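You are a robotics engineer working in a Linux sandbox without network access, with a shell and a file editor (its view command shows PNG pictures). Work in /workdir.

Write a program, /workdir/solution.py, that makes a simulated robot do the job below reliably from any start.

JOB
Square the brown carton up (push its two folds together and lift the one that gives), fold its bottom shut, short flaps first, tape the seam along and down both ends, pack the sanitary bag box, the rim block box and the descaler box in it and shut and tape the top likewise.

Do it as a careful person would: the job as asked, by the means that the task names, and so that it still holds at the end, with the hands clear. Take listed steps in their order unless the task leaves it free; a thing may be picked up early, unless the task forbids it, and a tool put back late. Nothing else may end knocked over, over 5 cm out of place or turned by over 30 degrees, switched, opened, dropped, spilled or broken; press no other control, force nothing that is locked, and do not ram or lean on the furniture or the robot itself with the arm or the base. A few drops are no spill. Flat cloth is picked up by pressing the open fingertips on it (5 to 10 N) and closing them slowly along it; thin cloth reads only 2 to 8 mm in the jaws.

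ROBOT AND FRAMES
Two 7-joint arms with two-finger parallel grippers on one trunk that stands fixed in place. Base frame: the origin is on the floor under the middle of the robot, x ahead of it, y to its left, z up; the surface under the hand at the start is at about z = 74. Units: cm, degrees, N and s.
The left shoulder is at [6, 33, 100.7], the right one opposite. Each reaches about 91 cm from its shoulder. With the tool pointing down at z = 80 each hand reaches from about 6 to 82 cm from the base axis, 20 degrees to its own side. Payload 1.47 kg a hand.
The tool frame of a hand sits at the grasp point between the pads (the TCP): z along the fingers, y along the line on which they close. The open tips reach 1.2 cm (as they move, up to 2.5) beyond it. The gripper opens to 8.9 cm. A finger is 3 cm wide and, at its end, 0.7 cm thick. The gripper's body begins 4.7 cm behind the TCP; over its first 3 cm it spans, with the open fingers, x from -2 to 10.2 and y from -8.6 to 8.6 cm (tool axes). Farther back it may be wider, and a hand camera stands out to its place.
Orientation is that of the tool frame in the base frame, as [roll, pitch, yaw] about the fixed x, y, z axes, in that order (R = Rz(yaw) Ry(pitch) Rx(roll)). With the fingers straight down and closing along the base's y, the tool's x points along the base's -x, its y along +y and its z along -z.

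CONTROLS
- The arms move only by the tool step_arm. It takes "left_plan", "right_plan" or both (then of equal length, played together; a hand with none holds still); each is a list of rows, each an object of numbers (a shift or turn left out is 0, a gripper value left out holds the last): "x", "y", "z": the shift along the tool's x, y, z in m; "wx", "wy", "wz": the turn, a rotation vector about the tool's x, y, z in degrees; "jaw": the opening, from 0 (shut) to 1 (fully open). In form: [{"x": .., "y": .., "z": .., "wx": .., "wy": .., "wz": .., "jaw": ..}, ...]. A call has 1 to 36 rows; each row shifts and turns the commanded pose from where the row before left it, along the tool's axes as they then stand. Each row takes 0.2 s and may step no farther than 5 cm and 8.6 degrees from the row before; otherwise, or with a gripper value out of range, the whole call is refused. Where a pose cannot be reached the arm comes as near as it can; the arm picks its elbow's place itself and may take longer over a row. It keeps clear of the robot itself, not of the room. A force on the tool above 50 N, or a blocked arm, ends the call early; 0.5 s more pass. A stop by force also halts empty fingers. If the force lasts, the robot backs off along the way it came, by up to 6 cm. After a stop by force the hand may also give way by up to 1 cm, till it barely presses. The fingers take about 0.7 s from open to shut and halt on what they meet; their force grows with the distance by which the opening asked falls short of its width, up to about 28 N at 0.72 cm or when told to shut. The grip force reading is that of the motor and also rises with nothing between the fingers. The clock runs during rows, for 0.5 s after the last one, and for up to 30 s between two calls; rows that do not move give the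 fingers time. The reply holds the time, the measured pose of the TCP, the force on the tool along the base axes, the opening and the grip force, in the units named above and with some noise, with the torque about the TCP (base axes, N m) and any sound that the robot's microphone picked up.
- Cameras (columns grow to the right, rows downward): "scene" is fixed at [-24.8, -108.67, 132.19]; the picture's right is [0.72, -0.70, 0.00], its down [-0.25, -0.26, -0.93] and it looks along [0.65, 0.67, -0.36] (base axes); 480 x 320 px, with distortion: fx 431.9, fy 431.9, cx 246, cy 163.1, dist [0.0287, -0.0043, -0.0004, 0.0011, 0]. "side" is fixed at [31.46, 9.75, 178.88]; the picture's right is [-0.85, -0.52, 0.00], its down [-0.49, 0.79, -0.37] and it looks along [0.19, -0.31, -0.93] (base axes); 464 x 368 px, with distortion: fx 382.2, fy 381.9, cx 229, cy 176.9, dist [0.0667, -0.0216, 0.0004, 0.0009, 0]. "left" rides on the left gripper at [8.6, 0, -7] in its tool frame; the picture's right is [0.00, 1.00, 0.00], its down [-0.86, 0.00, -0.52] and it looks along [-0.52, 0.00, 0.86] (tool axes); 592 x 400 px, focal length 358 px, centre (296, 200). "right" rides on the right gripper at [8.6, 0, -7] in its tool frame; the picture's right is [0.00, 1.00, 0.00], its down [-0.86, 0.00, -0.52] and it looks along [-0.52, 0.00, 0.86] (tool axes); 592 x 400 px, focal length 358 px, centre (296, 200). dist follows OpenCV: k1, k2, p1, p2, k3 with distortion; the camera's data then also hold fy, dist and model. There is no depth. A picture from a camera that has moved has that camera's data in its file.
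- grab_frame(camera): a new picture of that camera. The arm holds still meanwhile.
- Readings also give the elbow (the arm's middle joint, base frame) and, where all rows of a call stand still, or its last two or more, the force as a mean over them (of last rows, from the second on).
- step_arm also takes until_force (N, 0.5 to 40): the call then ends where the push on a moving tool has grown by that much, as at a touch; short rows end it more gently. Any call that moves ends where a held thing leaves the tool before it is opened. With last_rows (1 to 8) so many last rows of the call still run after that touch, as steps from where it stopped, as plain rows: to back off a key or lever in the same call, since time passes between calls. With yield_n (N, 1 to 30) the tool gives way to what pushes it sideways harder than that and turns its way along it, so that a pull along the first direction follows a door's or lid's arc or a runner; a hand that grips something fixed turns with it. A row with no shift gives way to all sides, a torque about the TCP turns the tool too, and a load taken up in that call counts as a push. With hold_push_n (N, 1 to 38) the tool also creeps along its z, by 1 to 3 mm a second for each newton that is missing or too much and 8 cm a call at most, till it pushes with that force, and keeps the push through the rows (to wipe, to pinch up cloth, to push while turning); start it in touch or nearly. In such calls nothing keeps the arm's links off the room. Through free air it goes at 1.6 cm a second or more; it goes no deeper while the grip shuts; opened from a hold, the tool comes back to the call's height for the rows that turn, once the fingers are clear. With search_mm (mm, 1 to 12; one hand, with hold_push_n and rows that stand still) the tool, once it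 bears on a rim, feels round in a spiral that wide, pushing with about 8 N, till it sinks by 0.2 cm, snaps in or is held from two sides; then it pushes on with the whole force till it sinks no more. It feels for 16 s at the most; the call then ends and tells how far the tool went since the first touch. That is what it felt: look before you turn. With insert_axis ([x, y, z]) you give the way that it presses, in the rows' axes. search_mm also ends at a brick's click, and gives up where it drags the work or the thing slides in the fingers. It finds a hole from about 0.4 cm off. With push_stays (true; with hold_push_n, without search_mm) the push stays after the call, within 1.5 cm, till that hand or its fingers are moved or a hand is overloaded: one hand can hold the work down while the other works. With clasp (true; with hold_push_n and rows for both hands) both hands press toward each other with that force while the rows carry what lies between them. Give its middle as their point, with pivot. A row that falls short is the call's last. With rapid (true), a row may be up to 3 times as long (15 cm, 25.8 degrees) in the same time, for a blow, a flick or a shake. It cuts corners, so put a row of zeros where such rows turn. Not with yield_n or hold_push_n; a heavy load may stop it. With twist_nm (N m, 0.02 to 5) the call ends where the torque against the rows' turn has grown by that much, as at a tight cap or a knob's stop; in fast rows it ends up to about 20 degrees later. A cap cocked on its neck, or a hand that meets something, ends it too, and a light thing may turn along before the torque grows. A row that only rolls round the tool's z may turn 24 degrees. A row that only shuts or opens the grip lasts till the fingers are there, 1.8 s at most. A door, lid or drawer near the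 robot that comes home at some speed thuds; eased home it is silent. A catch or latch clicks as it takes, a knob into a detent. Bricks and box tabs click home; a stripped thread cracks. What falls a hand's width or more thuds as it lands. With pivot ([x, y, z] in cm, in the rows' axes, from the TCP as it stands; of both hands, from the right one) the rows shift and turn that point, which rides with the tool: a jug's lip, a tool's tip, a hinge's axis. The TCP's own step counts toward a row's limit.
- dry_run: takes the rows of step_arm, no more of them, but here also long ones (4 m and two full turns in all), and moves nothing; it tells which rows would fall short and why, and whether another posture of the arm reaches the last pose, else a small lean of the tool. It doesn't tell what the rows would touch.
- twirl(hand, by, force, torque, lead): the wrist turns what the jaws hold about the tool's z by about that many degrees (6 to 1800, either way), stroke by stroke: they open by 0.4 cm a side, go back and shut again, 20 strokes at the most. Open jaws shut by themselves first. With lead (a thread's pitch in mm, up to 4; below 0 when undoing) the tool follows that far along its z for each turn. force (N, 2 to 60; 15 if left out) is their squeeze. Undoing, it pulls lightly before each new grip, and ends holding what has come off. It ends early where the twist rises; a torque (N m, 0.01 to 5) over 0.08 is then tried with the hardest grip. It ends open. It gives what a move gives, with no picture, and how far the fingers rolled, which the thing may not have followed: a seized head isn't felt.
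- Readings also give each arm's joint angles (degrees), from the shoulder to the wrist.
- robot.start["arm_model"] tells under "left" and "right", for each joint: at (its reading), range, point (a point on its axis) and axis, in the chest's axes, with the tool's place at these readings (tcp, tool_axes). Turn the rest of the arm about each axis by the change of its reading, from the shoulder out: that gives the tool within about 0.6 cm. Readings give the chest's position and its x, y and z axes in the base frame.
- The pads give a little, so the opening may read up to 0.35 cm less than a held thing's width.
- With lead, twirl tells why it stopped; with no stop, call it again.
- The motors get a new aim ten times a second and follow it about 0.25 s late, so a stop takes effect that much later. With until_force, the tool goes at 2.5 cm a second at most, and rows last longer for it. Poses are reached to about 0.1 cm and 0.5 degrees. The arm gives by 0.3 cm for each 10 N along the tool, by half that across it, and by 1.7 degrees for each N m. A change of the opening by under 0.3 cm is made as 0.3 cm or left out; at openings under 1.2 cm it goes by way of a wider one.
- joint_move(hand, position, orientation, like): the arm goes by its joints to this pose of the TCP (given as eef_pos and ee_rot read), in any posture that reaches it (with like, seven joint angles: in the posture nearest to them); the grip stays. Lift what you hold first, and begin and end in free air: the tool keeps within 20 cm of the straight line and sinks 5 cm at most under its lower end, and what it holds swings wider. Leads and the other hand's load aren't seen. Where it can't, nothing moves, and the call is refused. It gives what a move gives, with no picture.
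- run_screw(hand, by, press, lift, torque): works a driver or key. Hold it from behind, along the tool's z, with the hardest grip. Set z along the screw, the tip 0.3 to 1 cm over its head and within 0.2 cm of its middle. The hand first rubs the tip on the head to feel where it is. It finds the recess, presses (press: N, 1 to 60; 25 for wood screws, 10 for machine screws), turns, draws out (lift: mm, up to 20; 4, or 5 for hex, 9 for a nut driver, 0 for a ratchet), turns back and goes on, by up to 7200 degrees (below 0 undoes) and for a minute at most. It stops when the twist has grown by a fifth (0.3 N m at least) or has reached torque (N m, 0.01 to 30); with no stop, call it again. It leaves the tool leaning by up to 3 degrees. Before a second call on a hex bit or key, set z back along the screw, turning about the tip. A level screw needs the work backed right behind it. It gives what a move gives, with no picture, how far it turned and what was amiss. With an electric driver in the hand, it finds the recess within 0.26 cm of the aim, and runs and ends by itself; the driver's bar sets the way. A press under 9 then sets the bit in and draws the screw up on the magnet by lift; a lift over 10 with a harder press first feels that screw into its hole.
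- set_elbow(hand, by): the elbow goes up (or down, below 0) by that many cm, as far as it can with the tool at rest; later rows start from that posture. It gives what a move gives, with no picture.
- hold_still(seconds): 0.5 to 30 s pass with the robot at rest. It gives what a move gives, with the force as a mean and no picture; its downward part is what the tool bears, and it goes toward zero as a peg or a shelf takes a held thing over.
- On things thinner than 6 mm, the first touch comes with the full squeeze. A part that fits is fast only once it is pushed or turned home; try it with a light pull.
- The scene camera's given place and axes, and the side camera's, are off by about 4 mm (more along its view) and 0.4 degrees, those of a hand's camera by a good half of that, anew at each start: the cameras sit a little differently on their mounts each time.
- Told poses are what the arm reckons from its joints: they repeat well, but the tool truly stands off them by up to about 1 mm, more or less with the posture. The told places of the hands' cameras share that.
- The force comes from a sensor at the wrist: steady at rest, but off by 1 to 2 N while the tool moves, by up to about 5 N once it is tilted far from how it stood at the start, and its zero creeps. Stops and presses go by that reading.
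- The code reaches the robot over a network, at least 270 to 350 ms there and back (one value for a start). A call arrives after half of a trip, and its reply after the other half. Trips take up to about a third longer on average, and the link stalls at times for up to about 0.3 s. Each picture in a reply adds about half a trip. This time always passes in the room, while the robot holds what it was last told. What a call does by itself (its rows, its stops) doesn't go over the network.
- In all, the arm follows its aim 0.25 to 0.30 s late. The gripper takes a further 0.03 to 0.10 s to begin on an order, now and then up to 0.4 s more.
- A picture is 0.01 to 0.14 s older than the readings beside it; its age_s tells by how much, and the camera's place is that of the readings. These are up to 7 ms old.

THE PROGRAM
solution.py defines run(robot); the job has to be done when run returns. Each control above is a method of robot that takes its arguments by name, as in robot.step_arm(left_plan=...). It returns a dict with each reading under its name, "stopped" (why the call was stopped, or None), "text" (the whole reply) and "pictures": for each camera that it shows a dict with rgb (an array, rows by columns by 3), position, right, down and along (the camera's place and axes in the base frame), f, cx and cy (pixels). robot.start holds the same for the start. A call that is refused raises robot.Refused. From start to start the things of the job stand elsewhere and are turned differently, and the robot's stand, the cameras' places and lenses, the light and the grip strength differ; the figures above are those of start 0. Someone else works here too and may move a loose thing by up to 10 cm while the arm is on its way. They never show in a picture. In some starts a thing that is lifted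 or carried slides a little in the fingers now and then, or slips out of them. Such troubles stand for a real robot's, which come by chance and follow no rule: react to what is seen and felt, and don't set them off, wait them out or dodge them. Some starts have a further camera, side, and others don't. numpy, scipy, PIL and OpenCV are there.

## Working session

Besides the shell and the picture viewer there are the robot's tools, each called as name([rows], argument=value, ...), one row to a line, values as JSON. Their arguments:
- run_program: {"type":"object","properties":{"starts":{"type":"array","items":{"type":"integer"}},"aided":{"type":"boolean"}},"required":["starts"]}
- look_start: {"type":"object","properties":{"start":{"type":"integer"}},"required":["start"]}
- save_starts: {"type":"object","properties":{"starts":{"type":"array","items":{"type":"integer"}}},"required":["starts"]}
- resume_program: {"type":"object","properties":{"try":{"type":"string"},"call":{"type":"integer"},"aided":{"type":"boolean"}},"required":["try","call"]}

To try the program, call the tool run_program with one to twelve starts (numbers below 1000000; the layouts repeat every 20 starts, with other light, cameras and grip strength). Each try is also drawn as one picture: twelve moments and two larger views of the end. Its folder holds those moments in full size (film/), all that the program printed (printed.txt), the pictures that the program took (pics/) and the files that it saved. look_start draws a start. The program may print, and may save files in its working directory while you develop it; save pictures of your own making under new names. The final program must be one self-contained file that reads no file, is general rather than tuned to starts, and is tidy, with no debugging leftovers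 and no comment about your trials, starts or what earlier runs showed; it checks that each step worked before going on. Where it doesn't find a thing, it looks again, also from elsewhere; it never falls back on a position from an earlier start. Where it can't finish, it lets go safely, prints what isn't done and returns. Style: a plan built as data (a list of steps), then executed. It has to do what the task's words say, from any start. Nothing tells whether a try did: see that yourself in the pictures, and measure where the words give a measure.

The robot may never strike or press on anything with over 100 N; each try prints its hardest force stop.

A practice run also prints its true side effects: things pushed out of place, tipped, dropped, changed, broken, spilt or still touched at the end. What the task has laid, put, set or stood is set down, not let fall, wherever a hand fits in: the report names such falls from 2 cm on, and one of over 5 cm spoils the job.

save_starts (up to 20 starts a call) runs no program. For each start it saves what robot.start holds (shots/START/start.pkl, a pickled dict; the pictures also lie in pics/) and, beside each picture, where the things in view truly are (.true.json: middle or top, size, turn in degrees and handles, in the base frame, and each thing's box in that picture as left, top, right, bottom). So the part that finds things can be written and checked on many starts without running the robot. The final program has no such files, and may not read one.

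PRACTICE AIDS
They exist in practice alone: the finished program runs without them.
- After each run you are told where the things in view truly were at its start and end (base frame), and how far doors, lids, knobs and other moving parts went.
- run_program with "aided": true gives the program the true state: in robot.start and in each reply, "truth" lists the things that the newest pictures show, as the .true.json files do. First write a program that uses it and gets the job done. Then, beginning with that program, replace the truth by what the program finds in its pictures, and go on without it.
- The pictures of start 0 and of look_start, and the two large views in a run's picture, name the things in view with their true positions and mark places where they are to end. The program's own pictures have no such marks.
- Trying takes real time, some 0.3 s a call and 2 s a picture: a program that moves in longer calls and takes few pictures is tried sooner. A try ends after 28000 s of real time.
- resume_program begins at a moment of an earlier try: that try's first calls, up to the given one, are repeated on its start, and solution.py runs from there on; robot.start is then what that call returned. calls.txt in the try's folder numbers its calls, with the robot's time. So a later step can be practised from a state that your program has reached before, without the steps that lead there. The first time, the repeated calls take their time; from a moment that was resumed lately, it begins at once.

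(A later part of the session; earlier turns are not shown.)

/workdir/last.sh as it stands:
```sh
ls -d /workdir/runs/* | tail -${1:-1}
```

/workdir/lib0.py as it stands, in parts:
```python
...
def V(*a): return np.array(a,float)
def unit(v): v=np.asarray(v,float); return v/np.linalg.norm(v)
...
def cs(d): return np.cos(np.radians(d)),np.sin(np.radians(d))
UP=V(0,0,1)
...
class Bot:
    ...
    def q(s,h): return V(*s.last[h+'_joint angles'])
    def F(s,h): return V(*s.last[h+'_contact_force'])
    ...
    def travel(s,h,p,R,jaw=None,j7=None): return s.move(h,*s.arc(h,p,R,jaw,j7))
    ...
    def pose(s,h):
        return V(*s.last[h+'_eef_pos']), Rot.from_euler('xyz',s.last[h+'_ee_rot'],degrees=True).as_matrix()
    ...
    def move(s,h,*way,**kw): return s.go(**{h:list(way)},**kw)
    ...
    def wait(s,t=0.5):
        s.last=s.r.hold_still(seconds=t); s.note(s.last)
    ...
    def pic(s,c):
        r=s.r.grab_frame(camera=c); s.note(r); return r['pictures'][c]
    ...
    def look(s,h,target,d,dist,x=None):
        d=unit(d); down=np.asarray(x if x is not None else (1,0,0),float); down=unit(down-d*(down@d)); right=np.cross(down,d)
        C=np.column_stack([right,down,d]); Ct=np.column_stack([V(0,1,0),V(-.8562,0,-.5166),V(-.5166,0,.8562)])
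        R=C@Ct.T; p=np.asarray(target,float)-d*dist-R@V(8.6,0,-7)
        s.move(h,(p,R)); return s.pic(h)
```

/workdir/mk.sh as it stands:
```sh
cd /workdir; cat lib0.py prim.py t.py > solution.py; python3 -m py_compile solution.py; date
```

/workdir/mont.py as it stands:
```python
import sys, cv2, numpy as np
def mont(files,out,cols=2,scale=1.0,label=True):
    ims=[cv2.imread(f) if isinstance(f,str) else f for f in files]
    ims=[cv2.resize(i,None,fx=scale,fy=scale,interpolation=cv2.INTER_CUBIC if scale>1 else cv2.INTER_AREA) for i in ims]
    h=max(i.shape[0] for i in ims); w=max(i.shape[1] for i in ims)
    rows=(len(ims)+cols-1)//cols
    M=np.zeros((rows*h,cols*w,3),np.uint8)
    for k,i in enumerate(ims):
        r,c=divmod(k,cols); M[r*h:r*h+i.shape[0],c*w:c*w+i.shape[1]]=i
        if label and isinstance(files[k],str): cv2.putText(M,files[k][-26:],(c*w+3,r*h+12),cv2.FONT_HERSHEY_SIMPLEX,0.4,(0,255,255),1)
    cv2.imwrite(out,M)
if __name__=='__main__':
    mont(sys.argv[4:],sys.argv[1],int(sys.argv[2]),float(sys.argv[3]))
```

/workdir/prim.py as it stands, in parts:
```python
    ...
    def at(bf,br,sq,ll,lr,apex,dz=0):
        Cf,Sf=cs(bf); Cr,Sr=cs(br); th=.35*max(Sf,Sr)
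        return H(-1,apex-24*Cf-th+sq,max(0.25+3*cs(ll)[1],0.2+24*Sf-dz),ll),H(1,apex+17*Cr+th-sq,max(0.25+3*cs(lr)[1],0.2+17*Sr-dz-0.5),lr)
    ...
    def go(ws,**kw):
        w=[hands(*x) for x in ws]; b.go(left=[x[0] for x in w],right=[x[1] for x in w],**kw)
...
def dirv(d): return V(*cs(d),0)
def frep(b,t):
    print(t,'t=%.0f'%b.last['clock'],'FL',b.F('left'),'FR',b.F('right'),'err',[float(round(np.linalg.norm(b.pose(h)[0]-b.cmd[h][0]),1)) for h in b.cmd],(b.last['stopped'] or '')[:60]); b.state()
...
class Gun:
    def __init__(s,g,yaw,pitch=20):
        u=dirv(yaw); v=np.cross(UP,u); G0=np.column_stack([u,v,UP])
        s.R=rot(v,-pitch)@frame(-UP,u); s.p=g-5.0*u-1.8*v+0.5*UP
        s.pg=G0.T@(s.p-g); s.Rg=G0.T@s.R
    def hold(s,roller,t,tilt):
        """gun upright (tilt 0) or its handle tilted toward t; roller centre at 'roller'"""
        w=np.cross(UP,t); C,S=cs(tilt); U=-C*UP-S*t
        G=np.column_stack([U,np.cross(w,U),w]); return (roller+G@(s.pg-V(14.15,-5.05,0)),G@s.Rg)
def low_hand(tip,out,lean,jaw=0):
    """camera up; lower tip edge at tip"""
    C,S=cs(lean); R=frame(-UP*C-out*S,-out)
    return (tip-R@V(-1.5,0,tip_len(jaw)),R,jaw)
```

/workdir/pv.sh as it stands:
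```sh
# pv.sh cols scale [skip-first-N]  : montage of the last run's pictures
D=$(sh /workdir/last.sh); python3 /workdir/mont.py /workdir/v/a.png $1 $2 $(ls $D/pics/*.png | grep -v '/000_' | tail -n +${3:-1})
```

View /workdir/v/a.png

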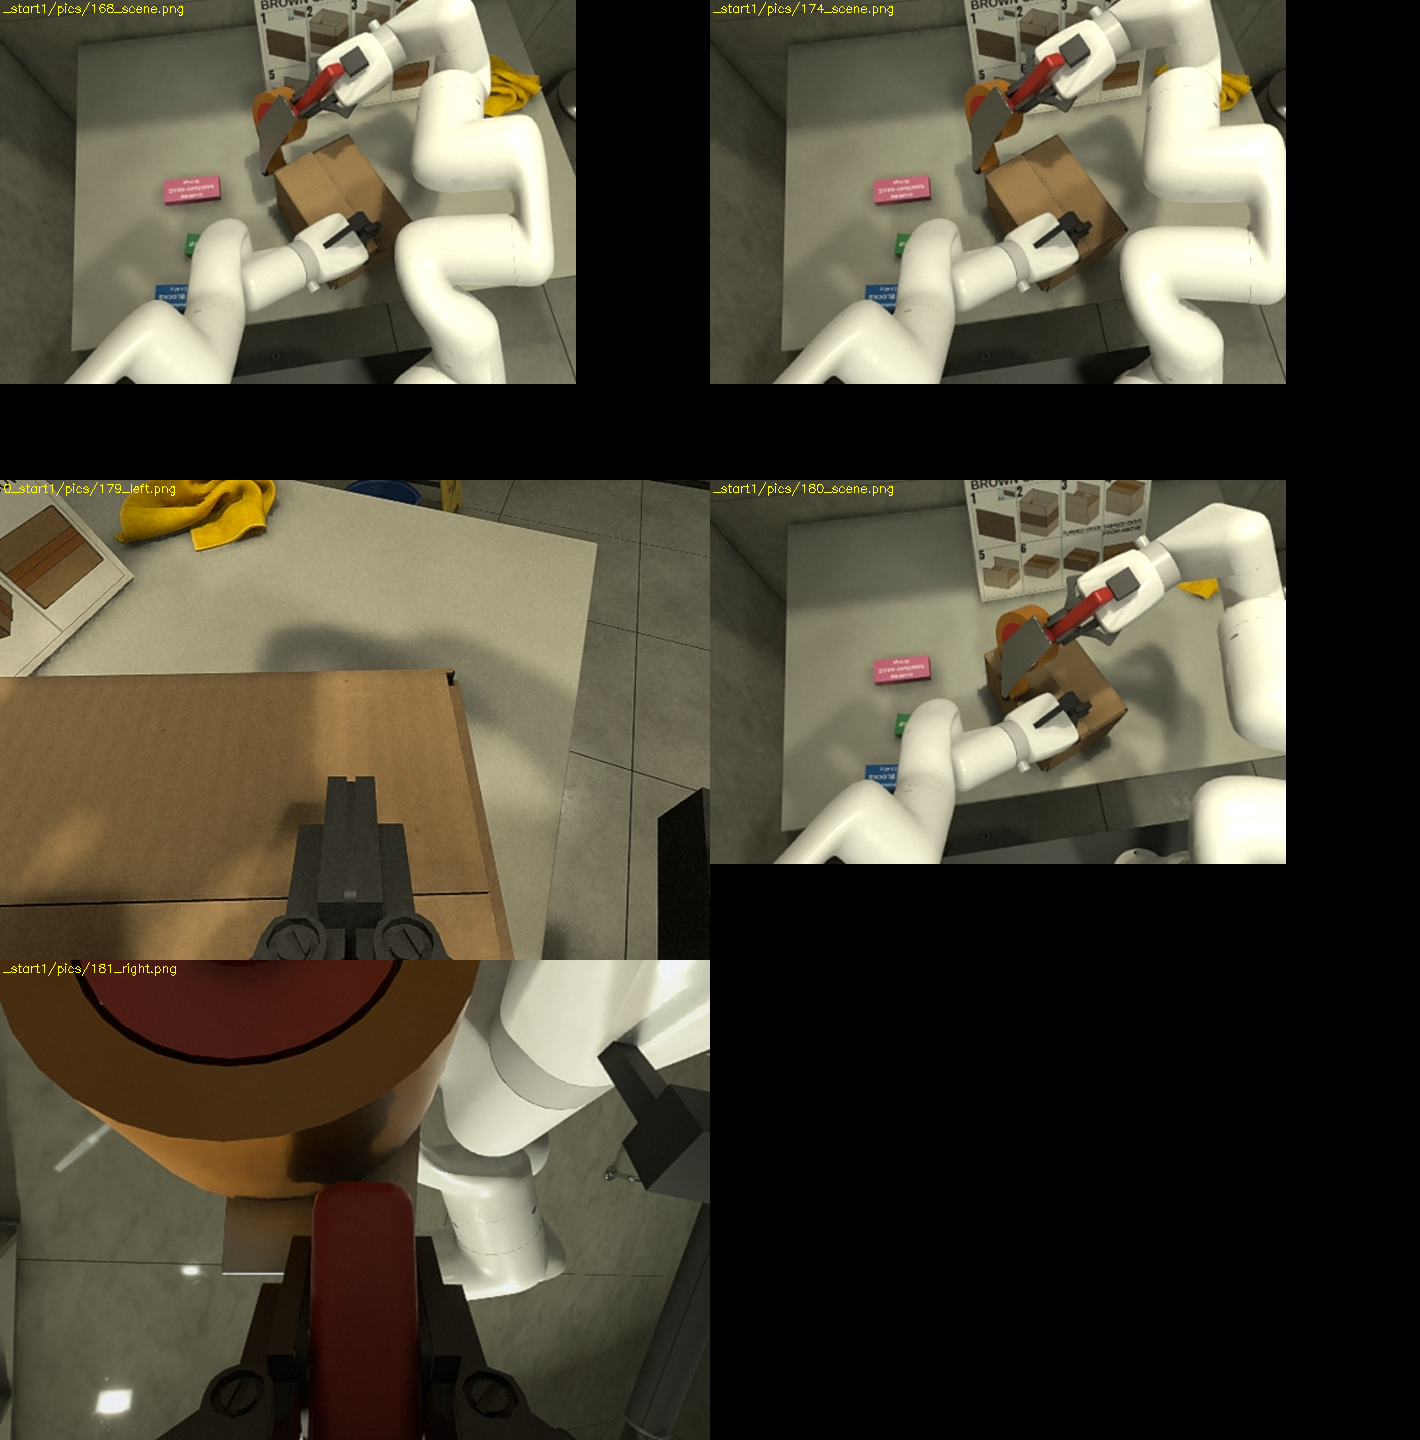

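```bash
cd /workdir
python3 - <<'EOF'
s=open('/workdir/prim.py').read()
s=s.replace("def __init__(s,g,yaw,pitch=20):","def __init__(s,g,yaw,pitch=45,at=(-5.68,-0.16)):").replace("s.p=g-5.0*u-1.8*v+0.5*UP","s.p=g+at[0]*u-1.8*v+at[1]*UP")
open('/workdir/prim.py','w').write(s)
EOF
sed -n 116,124p runs/030*/calls.txt
cat > t.py <<'EOF'
def run(robot):
    b=Bot(robot); b.quiet=True
    C=V(45.2,-20.3,74); e=dirv(-157); n=np.cross(UP,e); top=C+UP*18.9
    G=Gun(V(50.7,-53.5,76.9),-4); T=25
    b.pic('right')
    def g():
        p,R=b.pose('right'); t=b.T['red tape gun']; return R.T@(V(*t['centre'])-p)
    b.go(right=[G.hold(C-10*e+6*n+UP*23,e,T+10),G.hold(C-15.5*e+UP*21,e,T),G.hold(C-15*e+UP*13.5,e,T)],turn=5,step=2.5); b.wait(); frep(b,'ready'); print(b.q('right'),g())
    F0=b.F('right'); b.pic('scene')
    def rep(s): 
        d=b.F('right')-F0; print(s,'F e/n/z %.1f %.1f %.1f'%(d@e,d@n,d[2]),b.T['brown carton']['centre'],b.T['front bottom flap']['now'],b.last['stopped'] and b.last['stopped'][:20],[k for k in b.T if 'tape' in k and 'gun' not in k],[l for l in b.last['text'].split('\n') if 'ound' in l or 'hear' in l],g())
    b.go(right=G.hold(C-12*e+UP*13.5,e,T),until_force=2,step=0.5); rep('touch')
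    s0=(b.cmd['right'][0]-G.hold(C+UP*13.5,e,T)[0])@e; print('s0',s0)
    if s0>-12.5: return
    b.go(right=G.hold(C+(s0+0.7)*e+UP*13.5,e,T)); b.wait(1); rep('press')
    b.go(right=G.hold(C+(s0+0.7)*e+UP*16,e,T),step=0.7); rep('up')
    b.go(right=G.hold(C+(s0+0.7)*e+UP*18.7,e,T),step=0.7); rep('up'); b.pic('scene')
    K=C+(s0+1.2)*e+UP*18.9
    b.go(right=[G.hold(K+0.6*(-cs(a)[0]*e+cs(a)[1]*UP),e,T) for a in (0,30,60,90)]); rep('corner')
    for k in (3,7,10):
        b.go(right=G.hold(K+0.6*UP+k*e,e,T),step=0.7); rep('top')
    b.pic('left'); b.pic('scene'); b.pic('side')
EOF
sh mk.sh
```

```text
116 291.1 s grab_frame
117 292.6 s hold_still
118 294.2 s step_arm
119 295.9 s step_arm
120 297.5 s step_arm
121 299.2 s step_arm
122 300.9 s step_arm
123 304.1 s step_arm
124 305.4 s hold_still
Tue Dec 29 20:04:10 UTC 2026
```

resume_program(try="030_start1", call=122, aided=true)

```text
start 1: the program ran to its end; ended at 324 s after 17 calls; force stops 0; side effects: stock carton back bottom is still touched; stock gun is still touched; stock carton front bottom is still touched; picture: runs/031_start1/film.png
truly, at the start (base frame, cm): brown carton middle [47.6, -11.6, 74.2], turned -108.0 degrees; sanitary bag box middle [58.8, 11.9, 75.4], turned 88.0 degrees; brown carton inside top [43.4, -10.2, 82.8], turned -108.0 degrees; rim block box middle [33.9, 16.1, 76.0], turned 83.0 degrees; descaler box middle [44.2, 9.6, 76.3], turned 77.0 degrees; brown carton left bottom flap middle [40.2, -5.4, 74.9], turned to 0.0 degrees (shut 90.0, open 0.0); brown carton back wall middle [42.4, -27.7, 75.2], turned to 178.0 degrees (shut 90.0, open 0.0); brown carton left wall middle [48.7, -8.2, 74.9], turned to 2.0 degrees (shut 90.0, open 0.0);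 brown carton back bottom flap middle [33.4, -24.8, 75.2], turned to 0.0 degrees (shut 90.0, open 0.0); brown carton back top flap middle [51.3, -30.6, 75.2], turned to 0.0 degrees (shut 90.0, open 0.0); brown carton front bottom flap middle [38.7, -8.7, 74.2], turned to 0.0 degrees (shut 90.0, open 0.0); brown carton left top flap middle [57.3, -11.0, 74.9], turned to 0.0 degrees (shut 90.0, open 0.0); brown carton front top flap middle [56.6, -14.5, 74.2], turned to 0.0 degrees (shut 90.0, open 0.0); red tape gun middle [50.7, -53.5, 76.9], turned -4.0 degrees
truly, at the end (base frame, cm): brown carton middle [33.5, -14.0, 87.6], turned -156.0 degrees; sanitary bag box middle [58.8, 11.9, 75.4], turned 88.0 degrees; rim block box middle [33.9, 16.1, 76.0], turned 83.0 degrees; descaler box middle [44.2, 9.6, 76.3], turned 77.0 degrees; brown carton back bottom flap middle [38.7, -26.0, 92.7], turned to 89.7 degrees (shut 90.0, open 0.0); brown carton front bottom flap middle [35.2, -17.9, 93.5], turned to 80.0 degrees (shut 90.0, open 0.0); brown carton right bottom flap middle [29.7, -25.1, 91.9], turned to 95.4 degrees (shut 90.0, open 0.0); red tape gun middle [47.4, -19.5, 108.6], turned 23.0 degrees; brown carton left bottom flap middle [44.2, -18.8, 92.0], turned to 94.5 degrees (shut 90.0, open 0.0); brown carton back wall middle [40.4, -29.9, 87.6], turned to 90.2 degrees (shut 90.0, open 0.0); brown carton right wall middle [25.8, -26.9, 87.6], turned to 89.8 degrees (shut 90.0, open 0.0); brown carton left wall middle [48.1, -17.1, 87.6], turned to 89.8 degrees (shut 90.0, open 0.0); brown carton front top flap middle [33.5, -14.0, 78.3], turned to -0.2 degrees (shut 90.0, open 0.0); brown carton right top flap middle [25.8, -26.8, 78.7], turned to -0.1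 degrees (shut 90.0, open 0.0); brown carton left top flap middle [48.2, -17.1, 78.7], turned to -1.2 degrees (shut 90.0, open 0.0)
truly, parts that move: brown carton left bottom flap turns from 90 (shut) to 0 (open) degrees: 0 at the start, 0 to 94.7 on the way, 94.5 at the end; brown carton back wall turns from 90 (shut) to 0 (open) degrees: 178 at the start, 89.6 to 178 on the way, 90.2 at the end; brown carton left wall turns from 90 (shut) to 0 (open) degrees: 2 at the start, 2 to 90.4 on the way, 89.8 at the end; brown carton back bottom flap turns from 90 (shut) to 0 (open) degrees: 0 at the start, 0 to 90.4 on the way, 89.7 at the end; brown carton back top flap turns from 90 (shut) to 0 (open) degrees: 0 at the start, 0 to 0 on the way, 0 at the end; brown carton front bottom flap turns from 90 (shut) to 0 (open) degrees: 0 at the start, 0 to 86.5 on the way, 80 at the end; brown carton left top flap turns from 90 (shut) to 0 (open) degrees: 0 at the start, -1.2 to 0 on the way, -1.2 at the end; brown carton front top flap turns from 90 (shut) to 0 (open) degrees: 0 at the start, -1.5 to 0 on the way, -0.2 at the end
ready t=306 FL [-1.8  0.4 11.4] FR [ 0.6  0.3 -3.8] err [0.0, 0.1] 
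   #  [42.1, -12.3, 87.6] -157.0 90 wall [87.9, 87.9] b:94,95,86,90 t:-1,0,-1,?
[ 43.1   2.  -45.1 110.1  53.   78.4  38.2] [ 4.36 -1.8   3.92]
touch F e/n/z -0.8 0.1 -0.2 [42.1, -12.3, 87.6] 85.2 stopped in row 3 (ri [] [] [ 4.3  -1.87  3.96]
s0 -14.489392824626066
press F e/n/z -3.1 0.0 0.9 [41.7, -12.4, 87.6] 84.8 None [] [] [ 4.34 -1.82  3.92]
up F e/n/z 0.2 -0.1 0.1 [41.7, -12.4, 87.6] 84.7 None [] [] [ 4.29 -1.86  3.95]
up F e/n/z 0.1 0.1 -0.1 [41.7, -12.4, 87.6] 84.7 None [] [] [ 4.37 -1.8   3.95]
corner F e/n/z 0.1 0.2 -0.3 [41.7, -12.4, 87.6] 84.7 None [] [] [ 4.34 -1.83  3.99]
top F e/n/z -4.1 -0.1 0.3 [40.1, -12.7, 87.6] 83.7 None [] [] [ 4.36 -1.77  3.93]
top F e/n/z -3.7 0.6 0.4 [36.2, -13.3, 87.6] 80.2 None [] [] [ 4.34 -1.83  3.98]
top F e/n/z -4.3 0.1 2.4 [33.5, -14.0, 87.6] 80.0 None [] [] [ 4.34 -1.87  3.98]
```

```bash
cd /workdir; sed -n 123,127p runs/031*/calls.txt
cat > t.py <<'EOF'
def run(robot):
    b=Bot(robot); b.quiet=True
    C=V(45.2,-20.3,74); e=dirv(-157); n=np.cross(UP,e); top=C+UP*18.9
    G=Gun(V(50.7,-53.5,76.9),-4); T=8
    b.pic('right'); b.wait()
    def cal():
        p,R=b.pose('right'); t=b.T['red tape gun']; c=R.T@(V(*t['centre'])-p); h=R.T@(V(*t['handles'][0])-p); return c,h
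    cc=[]
    for k in range(3): b.wait(); cc.append(cal())
    c,h=np.mean(cc,0); d=c-h; pitch=np.degrees(np.arctan2(d[2],d[0])); u=unit(V(d[0],0,d[2])); w=V(u[2],0,-u[0]); print(c,h,pitch)
    G=Gun(V(0,0,0),0,pitch,(-c@u,-c@w))
    def roller():
        p,R=b.pose('right'); x=p+R@G.Rg.T@(V(14.15,-5.05,0)-G.pg)-C; return V(x@e,x@n,x[2])
    b.go(right=[G.hold(C-15*e+UP*13.5,e,T)],turn=5,step=2.5); b.wait(); frep(b,'ready'); print(b.q('right'))
    F0=b.F('right'); b.pic('scene')
    def rep(s): 
        d=b.F('right')-F0; print(s,roller(),'F e/n/z %.1f %.1f %.1f'%(d@e,d@n,d[2]),b.F('left'),b.T['brown carton']['centre'][:2],b.T['front bottom flap']['now'],b.last['stopped'] and b.last['stopped'][:20],[k for k in b.T if 'tape' in k and 'gun' not in k],[l for l in b.last['text'].split('\n') if 'ound' in l or 'hear' in l])
    b.go(right=G.hold(C-12*e+UP*13.5,e,T),until_force=2,step=0.3); rep('touch')
    s0=roller()[0]
    if s0>-12.5: return
    b.go(right=G.hold(C+(s0+0.5)*e+UP*13.5,e,T)); b.wait(1); rep('press')
    b.go(right=G.hold(C+(s0+0.6)*e+UP*16,e,T),step=0.5); rep('up')
    b.go(right=G.hold(C+(s0+0.6)*e+UP*18.5,e,T),step=0.5); rep('up'); b.pic('scene')
    K=C+(s0+0.3+1.2)*e+UP*18.9
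    for a in (0,30,60,90):
        b.go(right=G.hold(K+0.9*(-cs(a)[0]*e+cs(a)[1]*UP),e,T)); rep('corner')
    for k in (3,7,10):
        b.go(right=G.hold(K+0.6*UP+k*e,e,T+k),step=0.7); rep('top')
    b.pic('left'); b.pic('scene'); b.pic('side')
EOF
sh mk.sh
```

```text
123 301.2 s grab_frame
124 305.2 s step_arm
125 306.5 s hold_still
126 306.8 s grab_frame
127 308.4 s step_arm
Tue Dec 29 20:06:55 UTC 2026
```

resume_program(try="031_start1", call=124, aided=true)

```text
start 1: the program ran to its end; ended at 336 s after 24 calls; force stops 0; side effects: stock carton back bottom is still touched; stock gun is still touched; stock carton front bottom is still touched; picture: runs/032_start1/film.png
truly, at the start (base frame, cm): brown carton middle [47.6, -11.6, 74.2], turned -108.0 degrees; sanitary bag box middle [58.8, 11.9, 75.4], turned 88.0 degrees; brown carton inside top [43.4, -10.2, 82.8], turned -108.0 degrees; rim block box middle [33.9, 16.1, 76.0], turned 83.0 degrees; descaler box middle [44.2, 9.6, 76.3], turned 77.0 degrees; brown carton left bottom flap middle [40.2, -5.4, 74.9], turned to 0.0 degrees (shut 90.0, open 0.0); brown carton back wall middle [42.4, -27.7, 75.2], turned to 178.0 degrees (shut 90.0, open 0.0); brown carton left wall middle [48.7, -8.2, 74.9], turned to 2.0 degrees (shut 90.0, open 0.0); brown carton back bottom flap middle [33.4, -24.8, 75.2], turned to 0.0 degrees (shut 90.0, open 0.0); brown carton back top flap middle [51.3, -30.6, 75.2], turned to 0.0 degrees (shut 90.0, open 0.0); brown carton front bottom flap middle [38.7, -8.7, 74.2], turned to 0.0 degrees (shut 90.0, open 0.0); brown carton left top flap middle [57.3, -11.0, 74.9], turned to 0.0 degrees (shut 90.0, open 0.0); brown carton front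 top flap middle [56.6, -14.5, 74.2], turned to 0.0 degrees (shut 90.0, open 0.0); red tape gun middle [50.7, -53.5, 76.9], turned -4.0 degrees
truly, at the end (base frame, cm): brown carton middle [31.7, -14.4, 87.6], turned -156.0 degrees; sanitary bag box middle [58.8, 11.9, 75.4], turned 88.0 degrees; rim block box middle [33.9, 16.1, 76.0], turned 83.0 degrees; descaler box middle [44.2, 9.6, 76.3], turned 77.0 degrees; brown carton back bottom flap middle [37.0, -26.4, 92.8], turned to 88.8 degrees (shut 90.0, open 0.0); brown carton front bottom flap middle [33.5, -18.3, 93.7], turned to 77.0 degrees (shut 90.0, open 0.0); brown carton left bottom flap middle [42.4, -19.1, 92.0], turned to 94.5 degrees (shut 90.0, open 0.0); red tape gun middle [47.7, -19.4, 108.8], turned 23.0 degrees; brown carton right bottom flap middle [28.1, -25.7, 91.9], turned to 95.3 degrees (shut 90.0, open 0.0); brown carton back wall middle [38.8, -30.3, 87.6], turned to 90.6 degrees (shut 90.0, open 0.0); brown carton left wall middle [46.4, -17.4, 87.6], turned to 89.4 degrees (shut 90.0, open 0.0); brown carton right wall middle [24.2, -27.4, 87.6], turned to 89.4 degrees (shut 90.0, open 0.0); brown carton left top flap middle [46.5, -17.3, 78.7], turned to -1.2 degrees (shut 90.0, open 0.0); brown carton front top flap middle [31.8, -14.5, 78.3], turned to 0.3 degrees (shut 90.0, open 0.0)
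truly, parts that move: brown carton left bottom flap turns from 90 (shut) to 0 (open) degrees: 0 at the start, 0 to 94.7 on the way, 94.5 at the end; brown carton back wall turns from 90 (shut) to 0 (open) degrees: 178 at the start, 89.6 to 178 on the way, 90.6 at the end; brown carton left wall turns from 90 (shut) to 0 (open) degrees: 2 at the start, 2 to 90.4 on the way, 89.4 at the end; brown carton back bottom flap turns from 90 (shut) to 0 (open) degrees: 0 at the start, 0 to 90.4 on the way, 88.8 at the end; brown carton back top flap turns from 90 (shut) to 0 (open) degrees: 0 at the start, 0 to 0 on the way, 0 at the end; brown carton front bottom flap turns from 90 (shut) to 0 (open) degrees: 0 at the start, 0 to 86.5 on the way, 77 at the end; brown carton left top flap turns from 90 (shut) to 0 (open) degrees: 0 at the start, -1.2 to 0 on the way, -1.2 at the end; brown carton front top flap turns from 90 (shut) to 0 (open) degrees: 0 at the start, -1.4 to 0.3 on the way, 0.3 at the end
[ 4.09 -1.83  3.87] [-2.58 -0.08 -2.78] 44.89811184884888
ready t=314 FL [-1.7  0.7 11.5] FR [ 0.4  0.  -4. ] err [0.0, 0.0] 
   #  [42.1, -12.3, 87.6] -157.0 90 wall [87.9, 87.9] b:94,95,86,90 t:-1,0,-1,?
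[ 35.2  27.4 -46.8  79.6  60.7 101.9  53.7]
touch [-13.51   0.16  13.48] F e/n/z -0.6 0.1 -0.1 [-0.5  1.2  3.9] [42.1, -12.3] 85.2 stopped in row 8 (ri [] []
press [-13.22  -0.12  13.58] F e/n/z -3.0 -0.1 -0.1 [-1.3  0.1  4.3] [41.7, -12.3] 84.9 None [] []
up [-13.15  -0.06  16.01] F e/n/z -2.9 0.0 0.1 [-1.5  0.1  4.3] [41.6, -12.3] 84.8 None [] []
up [-13.06  -0.06  18.53] F e/n/z -2.6 -0.2 0.1 [-1.5  0.1  4.3] [41.5, -12.3] 84.7 None [] []
corner [-12.93  -0.08  18.94] F e/n/z -1.3 0.3 1.0 [-1.5  0.2  4.5] [41.5, -12.3] 84.7 None [] []
corner [-12.69  -0.06  19.33] F e/n/z -0.7 0.1 -0.1 [-1.4  0.   4.3] [41.5, -12.3] 84.7 None [] []
corner [-12.6   -0.1   19.64] F e/n/z -2.4 0.0 -0.1 [-1.   0.   4.3] [41.5, -12.3] 84.6 None [] []
corner [-12.16  -0.    19.81] F e/n/z -2.7 0.2 0.4 [-0.9 -0.2  4.6] [41.1, -12.5] 84.3 None [] []
top [-9.44 -0.05 19.59] F e/n/z -4.1 -0.3 0.6 [-1.4 -0.9  3.5] [38.6, -13.0] 82.8 None [] []
top [-5.35 -0.01 19.71] F e/n/z -3.2 -0.3 2.2 [-1.7 -1.2  3.7] [34.7, -13.5] 79.3 None [] []
top [-2.33  0.03 19.72] F e/n/z -4.5 0.1 1.5 [-2.4 -1.1  4.6] [31.7, -14.4] 77.0 None [] []
```

```bash
cd /workdir; sh pv.sh 2 1.3 3
```

```text
(no output)
```

View /workdir/v/a.png

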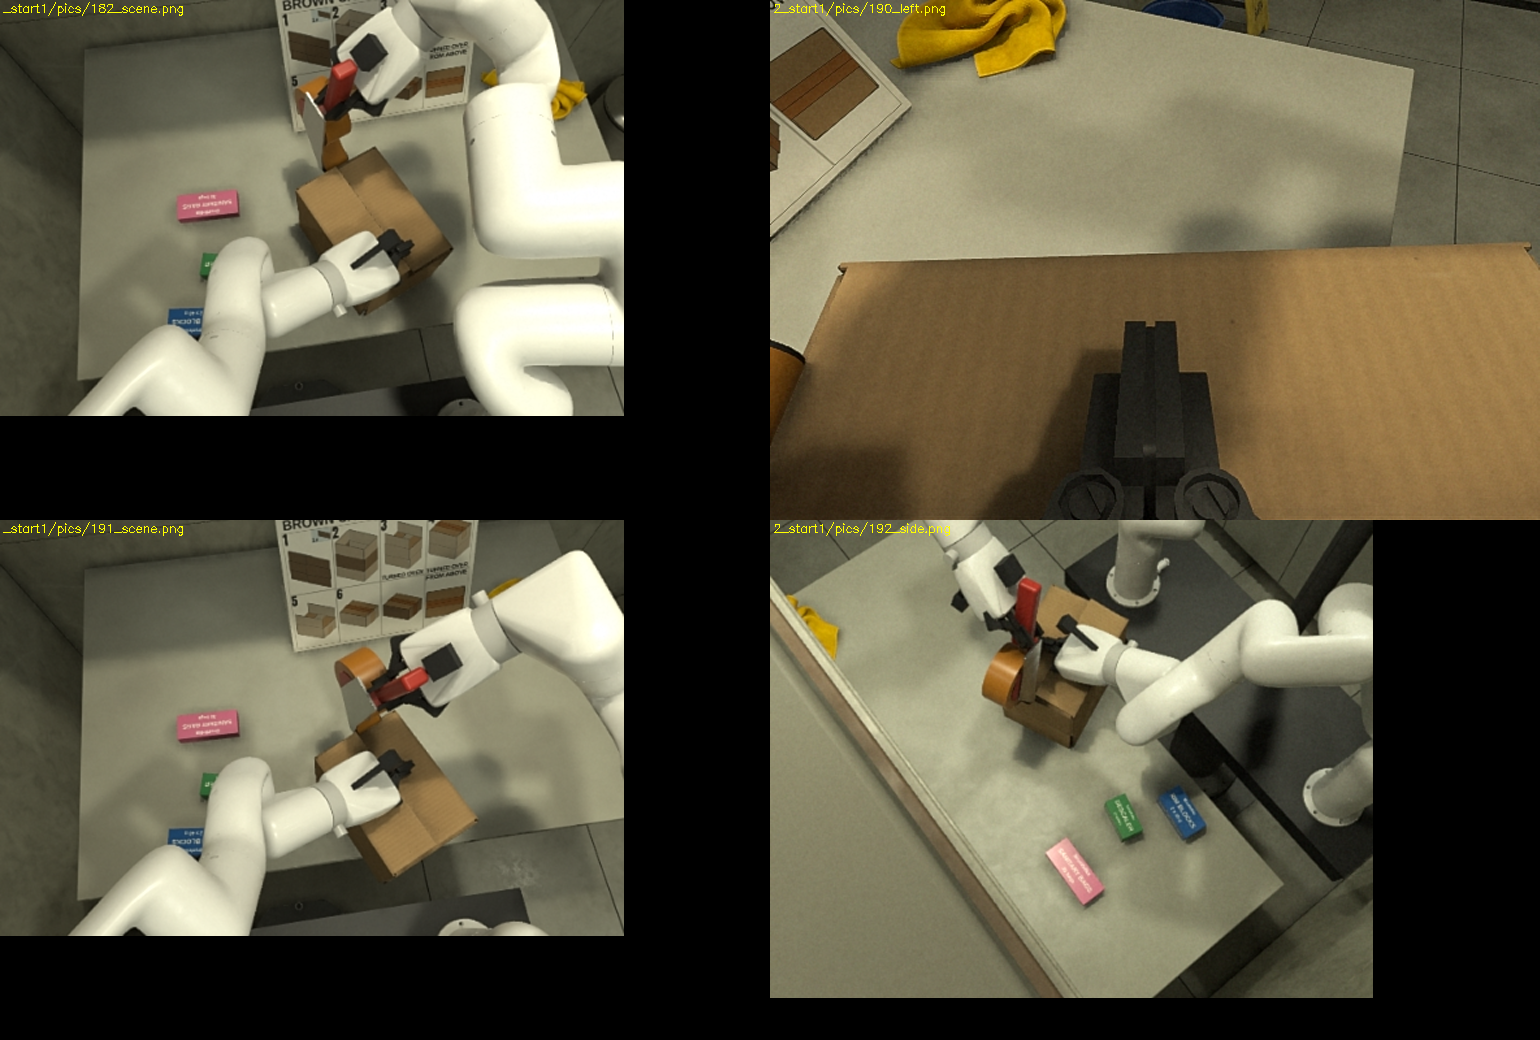

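```bash
cd /workdir
sed -n 130,136p runs/032*/calls.txt
cat > t.py <<'EOF'
def run(robot):
    b=Bot(robot); b.quiet=True
    C=V(45.2,-20.3,74); e=dirv(-157); n=np.cross(UP,e); top=C+UP*18.9
    T=8; G=Gun(V(0,0,0),0,44.9,(-5.63,-0.15))
    def roller():
        p,R=b.pose('right'); x=p+R@G.Rg.T@(V(14.15,-5.05,0)-G.pg)-C; return V(x@e,x@n,x[2])
    b.wait(); F0=b.F('right'); b.pic('scene')
    def rep(s): 
        d=b.F('right')-F0; print(s,roller(),'F e/n/z %.1f %.1f %.1f'%(d@e,d@n,d[2]),b.F('left'),b.T['brown carton']['centre'][:2],b.T['front bottom flap']['now'],b.last['stopped'] and b.last['stopped'][:20],[k for k in b.T if 'tape' in k and 'gun' not in k],[l for l in b.last['text'].split('\n') if 'ound' in l or 'hear' in l])
    L=lambda a,z: low_hand(top+8*e+a*n+z*UP,-n,66)
    b.move('left',L(0.7,-1.2),step=0.5); rep('hold')
    s0=-13.55
    b.go(right=G.hold(C+(s0+0.7)*e+UP*13.5,e,T)); b.wait(1); rep('press')
    b.go(right=G.hold(C+(s0+0.7)*e+UP*16,e,T),step=0.5); rep('up')
    b.go(right=G.hold(C+(s0+0.7)*e+UP*18.5,e,T),step=0.5); rep('up'); b.pic('scene')
    for s,z in ((-12.9,19.5),(-12.5,20.3),(-11.5,20.3),(-11,19.6)):
        b.go(right=G.hold(C+s*e+z*UP,e,T),step=0.5); rep('corner')
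    for s in (-8,-4,-1):
        b.go(right=G.hold(C+s*e+19.5*UP,e,T),step=0.7); rep('top')
    b.pic('left'); b.pic('scene'); b.pic('side')
EOF
sh mk.sh
```

```text
130 312.6 s step_arm
131 314.0 s hold_still
132 314.3 s grab_frame
133 316.8 s step_arm
134 317.8 s step_arm
135 319.6 s hold_still
136 321.7 s step_arm
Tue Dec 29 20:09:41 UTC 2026
```

resume_program(try="032_start1", call=132, aided=true)

```text
start 1: the program ran to its end; ended at 337 s after 18 calls; force stops 0; side effects: stock carton back bottom is still touched; stock gun is still touched; picture: runs/033_start1/film.png
truly, at the start (base frame, cm): brown carton middle [47.6, -11.6, 74.2], turned -108.0 degrees; sanitary bag box middle [58.8, 11.9, 75.4], turned 88.0 degrees; brown carton inside top [43.4, -10.2, 82.8], turned -108.0 degrees; rim block box middle [33.9, 16.1, 76.0], turned 83.0 degrees; descaler box middle [44.2, 9.6, 76.3], turned 77.0 degrees; brown carton left bottom flap middle [40.2, -5.4, 74.9], turned to 0.0 degrees (shut 90.0, open 0.0); brown carton back wall middle [42.4, -27.7, 75.2], turned to 178.0 degrees (shut 90.0, open 0.0); brown carton left wall middle [48.7, -8.2, 74.9], turned to 2.0 degrees (shut 90.0, open 0.0); brown carton back bottom flap middle [33.4, -24.8, 75.2], turned to 0.0 degrees (shut 90.0, open 0.0); brown carton back top flap middle [51.3, -30.6, 75.2], turned to 0.0 degrees (shut 90.0, open 0.0); brown carton front bottom flap middle [38.7, -8.7, 74.2], turned to 0.0 degrees (shut 90.0, open 0.0); brown carton left top flap middle [57.3, -11.0, 74.9], turned to 0.0 degrees (shut 90.0, open 0.0); brown carton front top flap middle [56.6, -14.5, 74.2], turned to 0.0 degrees (shut 90.0, open 0.0); red tape gun middle [50.7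, -53.5, 76.9], turned -4.0 degrees
truly, at the end (base frame, cm): brown carton middle [41.9, -12.0, 87.6], turned -157.0 degrees; sanitary bag box middle [58.8, 11.9, 75.4], turned 88.0 degrees; brown carton inside top [45.3, -20.0, 92.1], turned -157.0 degrees; rim block box middle [33.9, 16.1, 76.0], turned 83.0 degrees; descaler box middle [44.2, 9.6, 76.3], turned 77.0 degrees; brown carton right bottom flap middle [37.8, -23.3, 91.7], turned to 98.3 degrees (shut 90.0, open 0.0); red tape gun middle [49.0, -18.8, 108.8], turned 24.0 degrees; brown carton right wall middle [33.9, -24.9, 87.6], turned to 88.0 degrees (shut 90.0, open 0.0); brown carton back bottom flap middle [46.5, -24.2, 92.7], turned to 90.5 degrees (shut 90.0, open 0.0); brown carton front bottom flap middle [43.6, -16.0, 92.7], turned to 90.4 degrees (shut 90.0, open 0.0); brown carton back wall middle [48.2, -28.2, 87.6], turned to 92.0 degrees (shut 90.0, open 0.0); brown carton left bottom flap middle [52.3, -16.9, 92.0], turned to 94.7 degrees (shut 90.0, open 0.0); brown carton right top flap middle [33.9, -24.9, 78.6], turned to -0.1 degrees (shut 90.0, open 0.0); brown carton front top flap middle [42.0, -12.1, 78.3], turned to 0.9 degrees (shut 90.0, open 0.0); brown carton left wall middle [56.3, -15.4, 87.6], turned to 88.0 degrees (shut 90.0, open 0.0); brown carton left top flap middle [56.4, -15.3, 78.7], turned to -1.2 degrees (shut 90.0, open 0.0)
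truly, parts that move: brown carton left bottom flap turns from 90 (shut) to 0 (open) degrees: 0 at the start, 0 to 94.7 on the way, 94.7 at the end; brown carton back wall turns from 90 (shut) to 0 (open) degrees: 178 at the start, 92 to 178 on the way, 92 at the end; brown carton left wall turns from 90 (shut) to 0 (open) degrees: 2 at the start, 2 to 88 on the way, 88 at the end; brown carton back bottom flap turns from 90 (shut) to 0 (open) degrees: 0 at the start, 0 to 90.5 on the way, 90.5 at the end; brown carton back top flap turns from 90 (shut) to 0 (open) degrees: 0 at the start, 0 to 0 on the way, 0 at the end; brown carton front bottom flap turns from 90 (shut) to 0 (open) degrees: 0 at the start, 0 to 90.4 on the way, 90.4 at the end; brown carton left top flap turns from 90 (shut) to 0 (open) degrees: 0 at the start, -1.2 to 0 on the way, -1.2 at the end; brown carton front top flap turns from 90 (shut) to 0 (open) degrees: 0 at the start, -1.4 to 0.9 on the way, 0.9 at the end
hold [-15.     0.02  13.51] F e/n/z -0.1 0.3 0.1 [-1.5 -1.5 23.8] [42.0, -12.0] 86.9 None [] []
press [-13.37   0.04  13.55] F e/n/z -3.1 0.2 0.1 [-1.8 -1.2 24. ] [42.0, -12.0] 86.9 None [] []
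up [-13.35   0.05  16.02] F e/n/z -3.6 0.1 0.0 [-1.9 -1.2 24.1] [42.0, -12.0] 86.9 None [] []
up [-13.3    0.08  18.66] F e/n/z -2.6 0.1 1.4 [-1.9 -0.9 24.1] [41.9, -12.0] 86.9 None [] []
corner [-12.95   0.05  19.48] F e/n/z -0.7 0.2 0.2 [-1.9 -0.9 24. ] [41.9, -12.0] 86.9 None [] []
corner [-12.48   0.04  20.31] F e/n/z -0.2 0.2 0.7 [-2.  -0.6 24.1] [41.9, -12.0] 87.0 None [] []
corner [-11.51   0.01  20.35] F e/n/z -0.3 0.1 2.8 [-1.9 -0.6 23.9] [41.9, -12.0] 88.2 None [] []
corner [-11.17   0.04  20.06] F e/n/z -0.9 0.0 9.6 [-1.5 -1.  23.6] [41.9, -12.0] 90.4 None [] ['heard: rip']
top [-8.28  0.02 20.06] F e/n/z -1.2 -0.1 12.0 [-1.5 -1.1 23.6] [41.9, -12.0] 90.4 None [] ['heard: rip']
top [-4.22  0.05 20.07] F e/n/z -0.8 0.2 9.9 [-1.6 -0.8 23.7] [41.9, -12.0] 90.4 None [] ['heard: rip']
top [-1.28  0.06 20.04] F e/n/z -0.9 0.1 10.1 [-1.6 -0.6 23.8] [41.9, -12.0] 90.4 None [] ['heard: rip']
```

```bash
cd /workdir; sh pv.sh 3 1.1 3; tail -12 runs/033*/calls.txt
```

```text
139 324.3 s step_arm
140 324.6 s grab_frame
141 326.2 s step_arm
142 327.5 s step_arm
143 328.7 s step_arm
144 330.0 s step_arm
145 331.9 s step_arm
146 333.9 s step_arm
147 335.8 s step_arm
148 336.1 s grab_frame
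149 336.6 s grab_frame
150 337.0 s grab_frame
```

View /workdir/v/a.png

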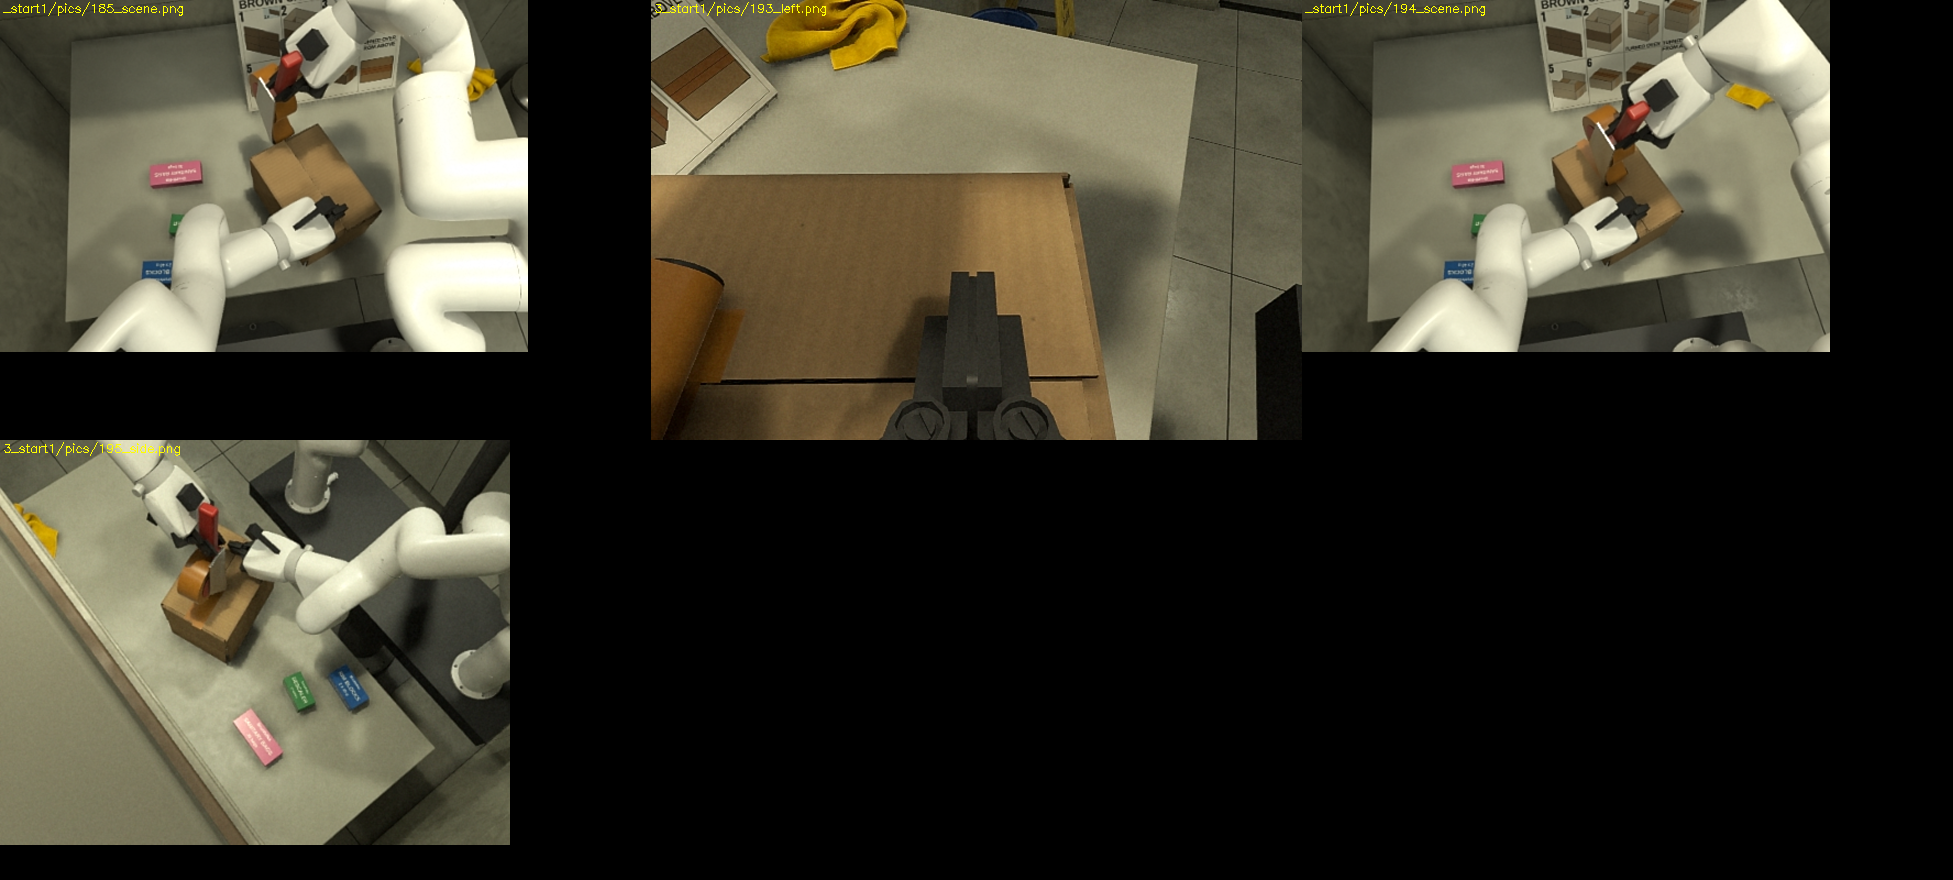

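```bash
cd /workdir
cat > t.py <<'EOF'
def run(robot):
    b=Bot(robot); b.quiet=True
    C=V(45.3,-20.0,74); e=dirv(-157); n=np.cross(UP,e); top=C+UP*18.9
    T=8; G=Gun(V(0,0,0),0,44.9,(-5.63,-0.15))
    def roller():
        p,R=b.pose('right'); x=p+R@G.Rg.T@(V(14.15,-5.05,0)-G.pg)-C; return V(x@e,x@n,x[2])
    F0=V(0.4,0,-4); b.pic('scene')
    def rep(s): 
        d=b.F('right')-F0; print(s,roller(),'F e/n/z %.1f %.1f %.1f'%(d@e,d@n,d[2]),b.F('left'),b.T['brown carton']['centre'][:2],b.T['front bottom flap']['now'],b.T['back bottom flap']['now'],b.last['stopped'] and b.last['stopped'][:20],[k for k in b.T if 'tape' in k and 'gun' not in k],[l for l in b.last['text'].split('\n') if 'ound' in l or 'hear' in l])
    L=lambda s,a,z: low_hand(top+s*e+a*n+z*UP,-n,66)
    b.cmd['right']=G.hold(C-1*e+19.5*UP,e,T)
    b.move('left',L(8,0.7,1.5),step=1); rep('lift')
    b.move('left',L(4,-5.5,1.5),L(4,-5.5,-1.2),step=1); rep('hold')
    for s,z,t in ((4,19.75,20),(8,19.85,30),(12,19.6,45),(13,19.2,55),(13.3,18.5,60),(12.9,17.5,60),(12.5,16,60),(12.1,14.5,60),(12.1,13,60)):
        b.go(right=G.hold(C+s*e+z*UP,e,t),step=0.7,turn=4); rep('top')
    for t in (50,42,35):
        b.go(right=G.hold(C+12.3*e+13*UP,e,t),step=0.7,turn=4); rep('cut')
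    b.go(right=G.hold(C+16*e+14*UP,e,35),step=0.7,turn=4); rep('off')
    b.go(right=G.hold(C+16*e+10*n+28*UP,e,35),step=2,turn=4); rep('off')
    b.pic('scene'); b.pic('side')
    b.move('left',L(4,-12,8)); b.look('left',top+12*e,unit(-e*0.6+0.5*n-UP*0.8),30,n)
EOF
sh mk.sh
```

```text
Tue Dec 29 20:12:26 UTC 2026
```

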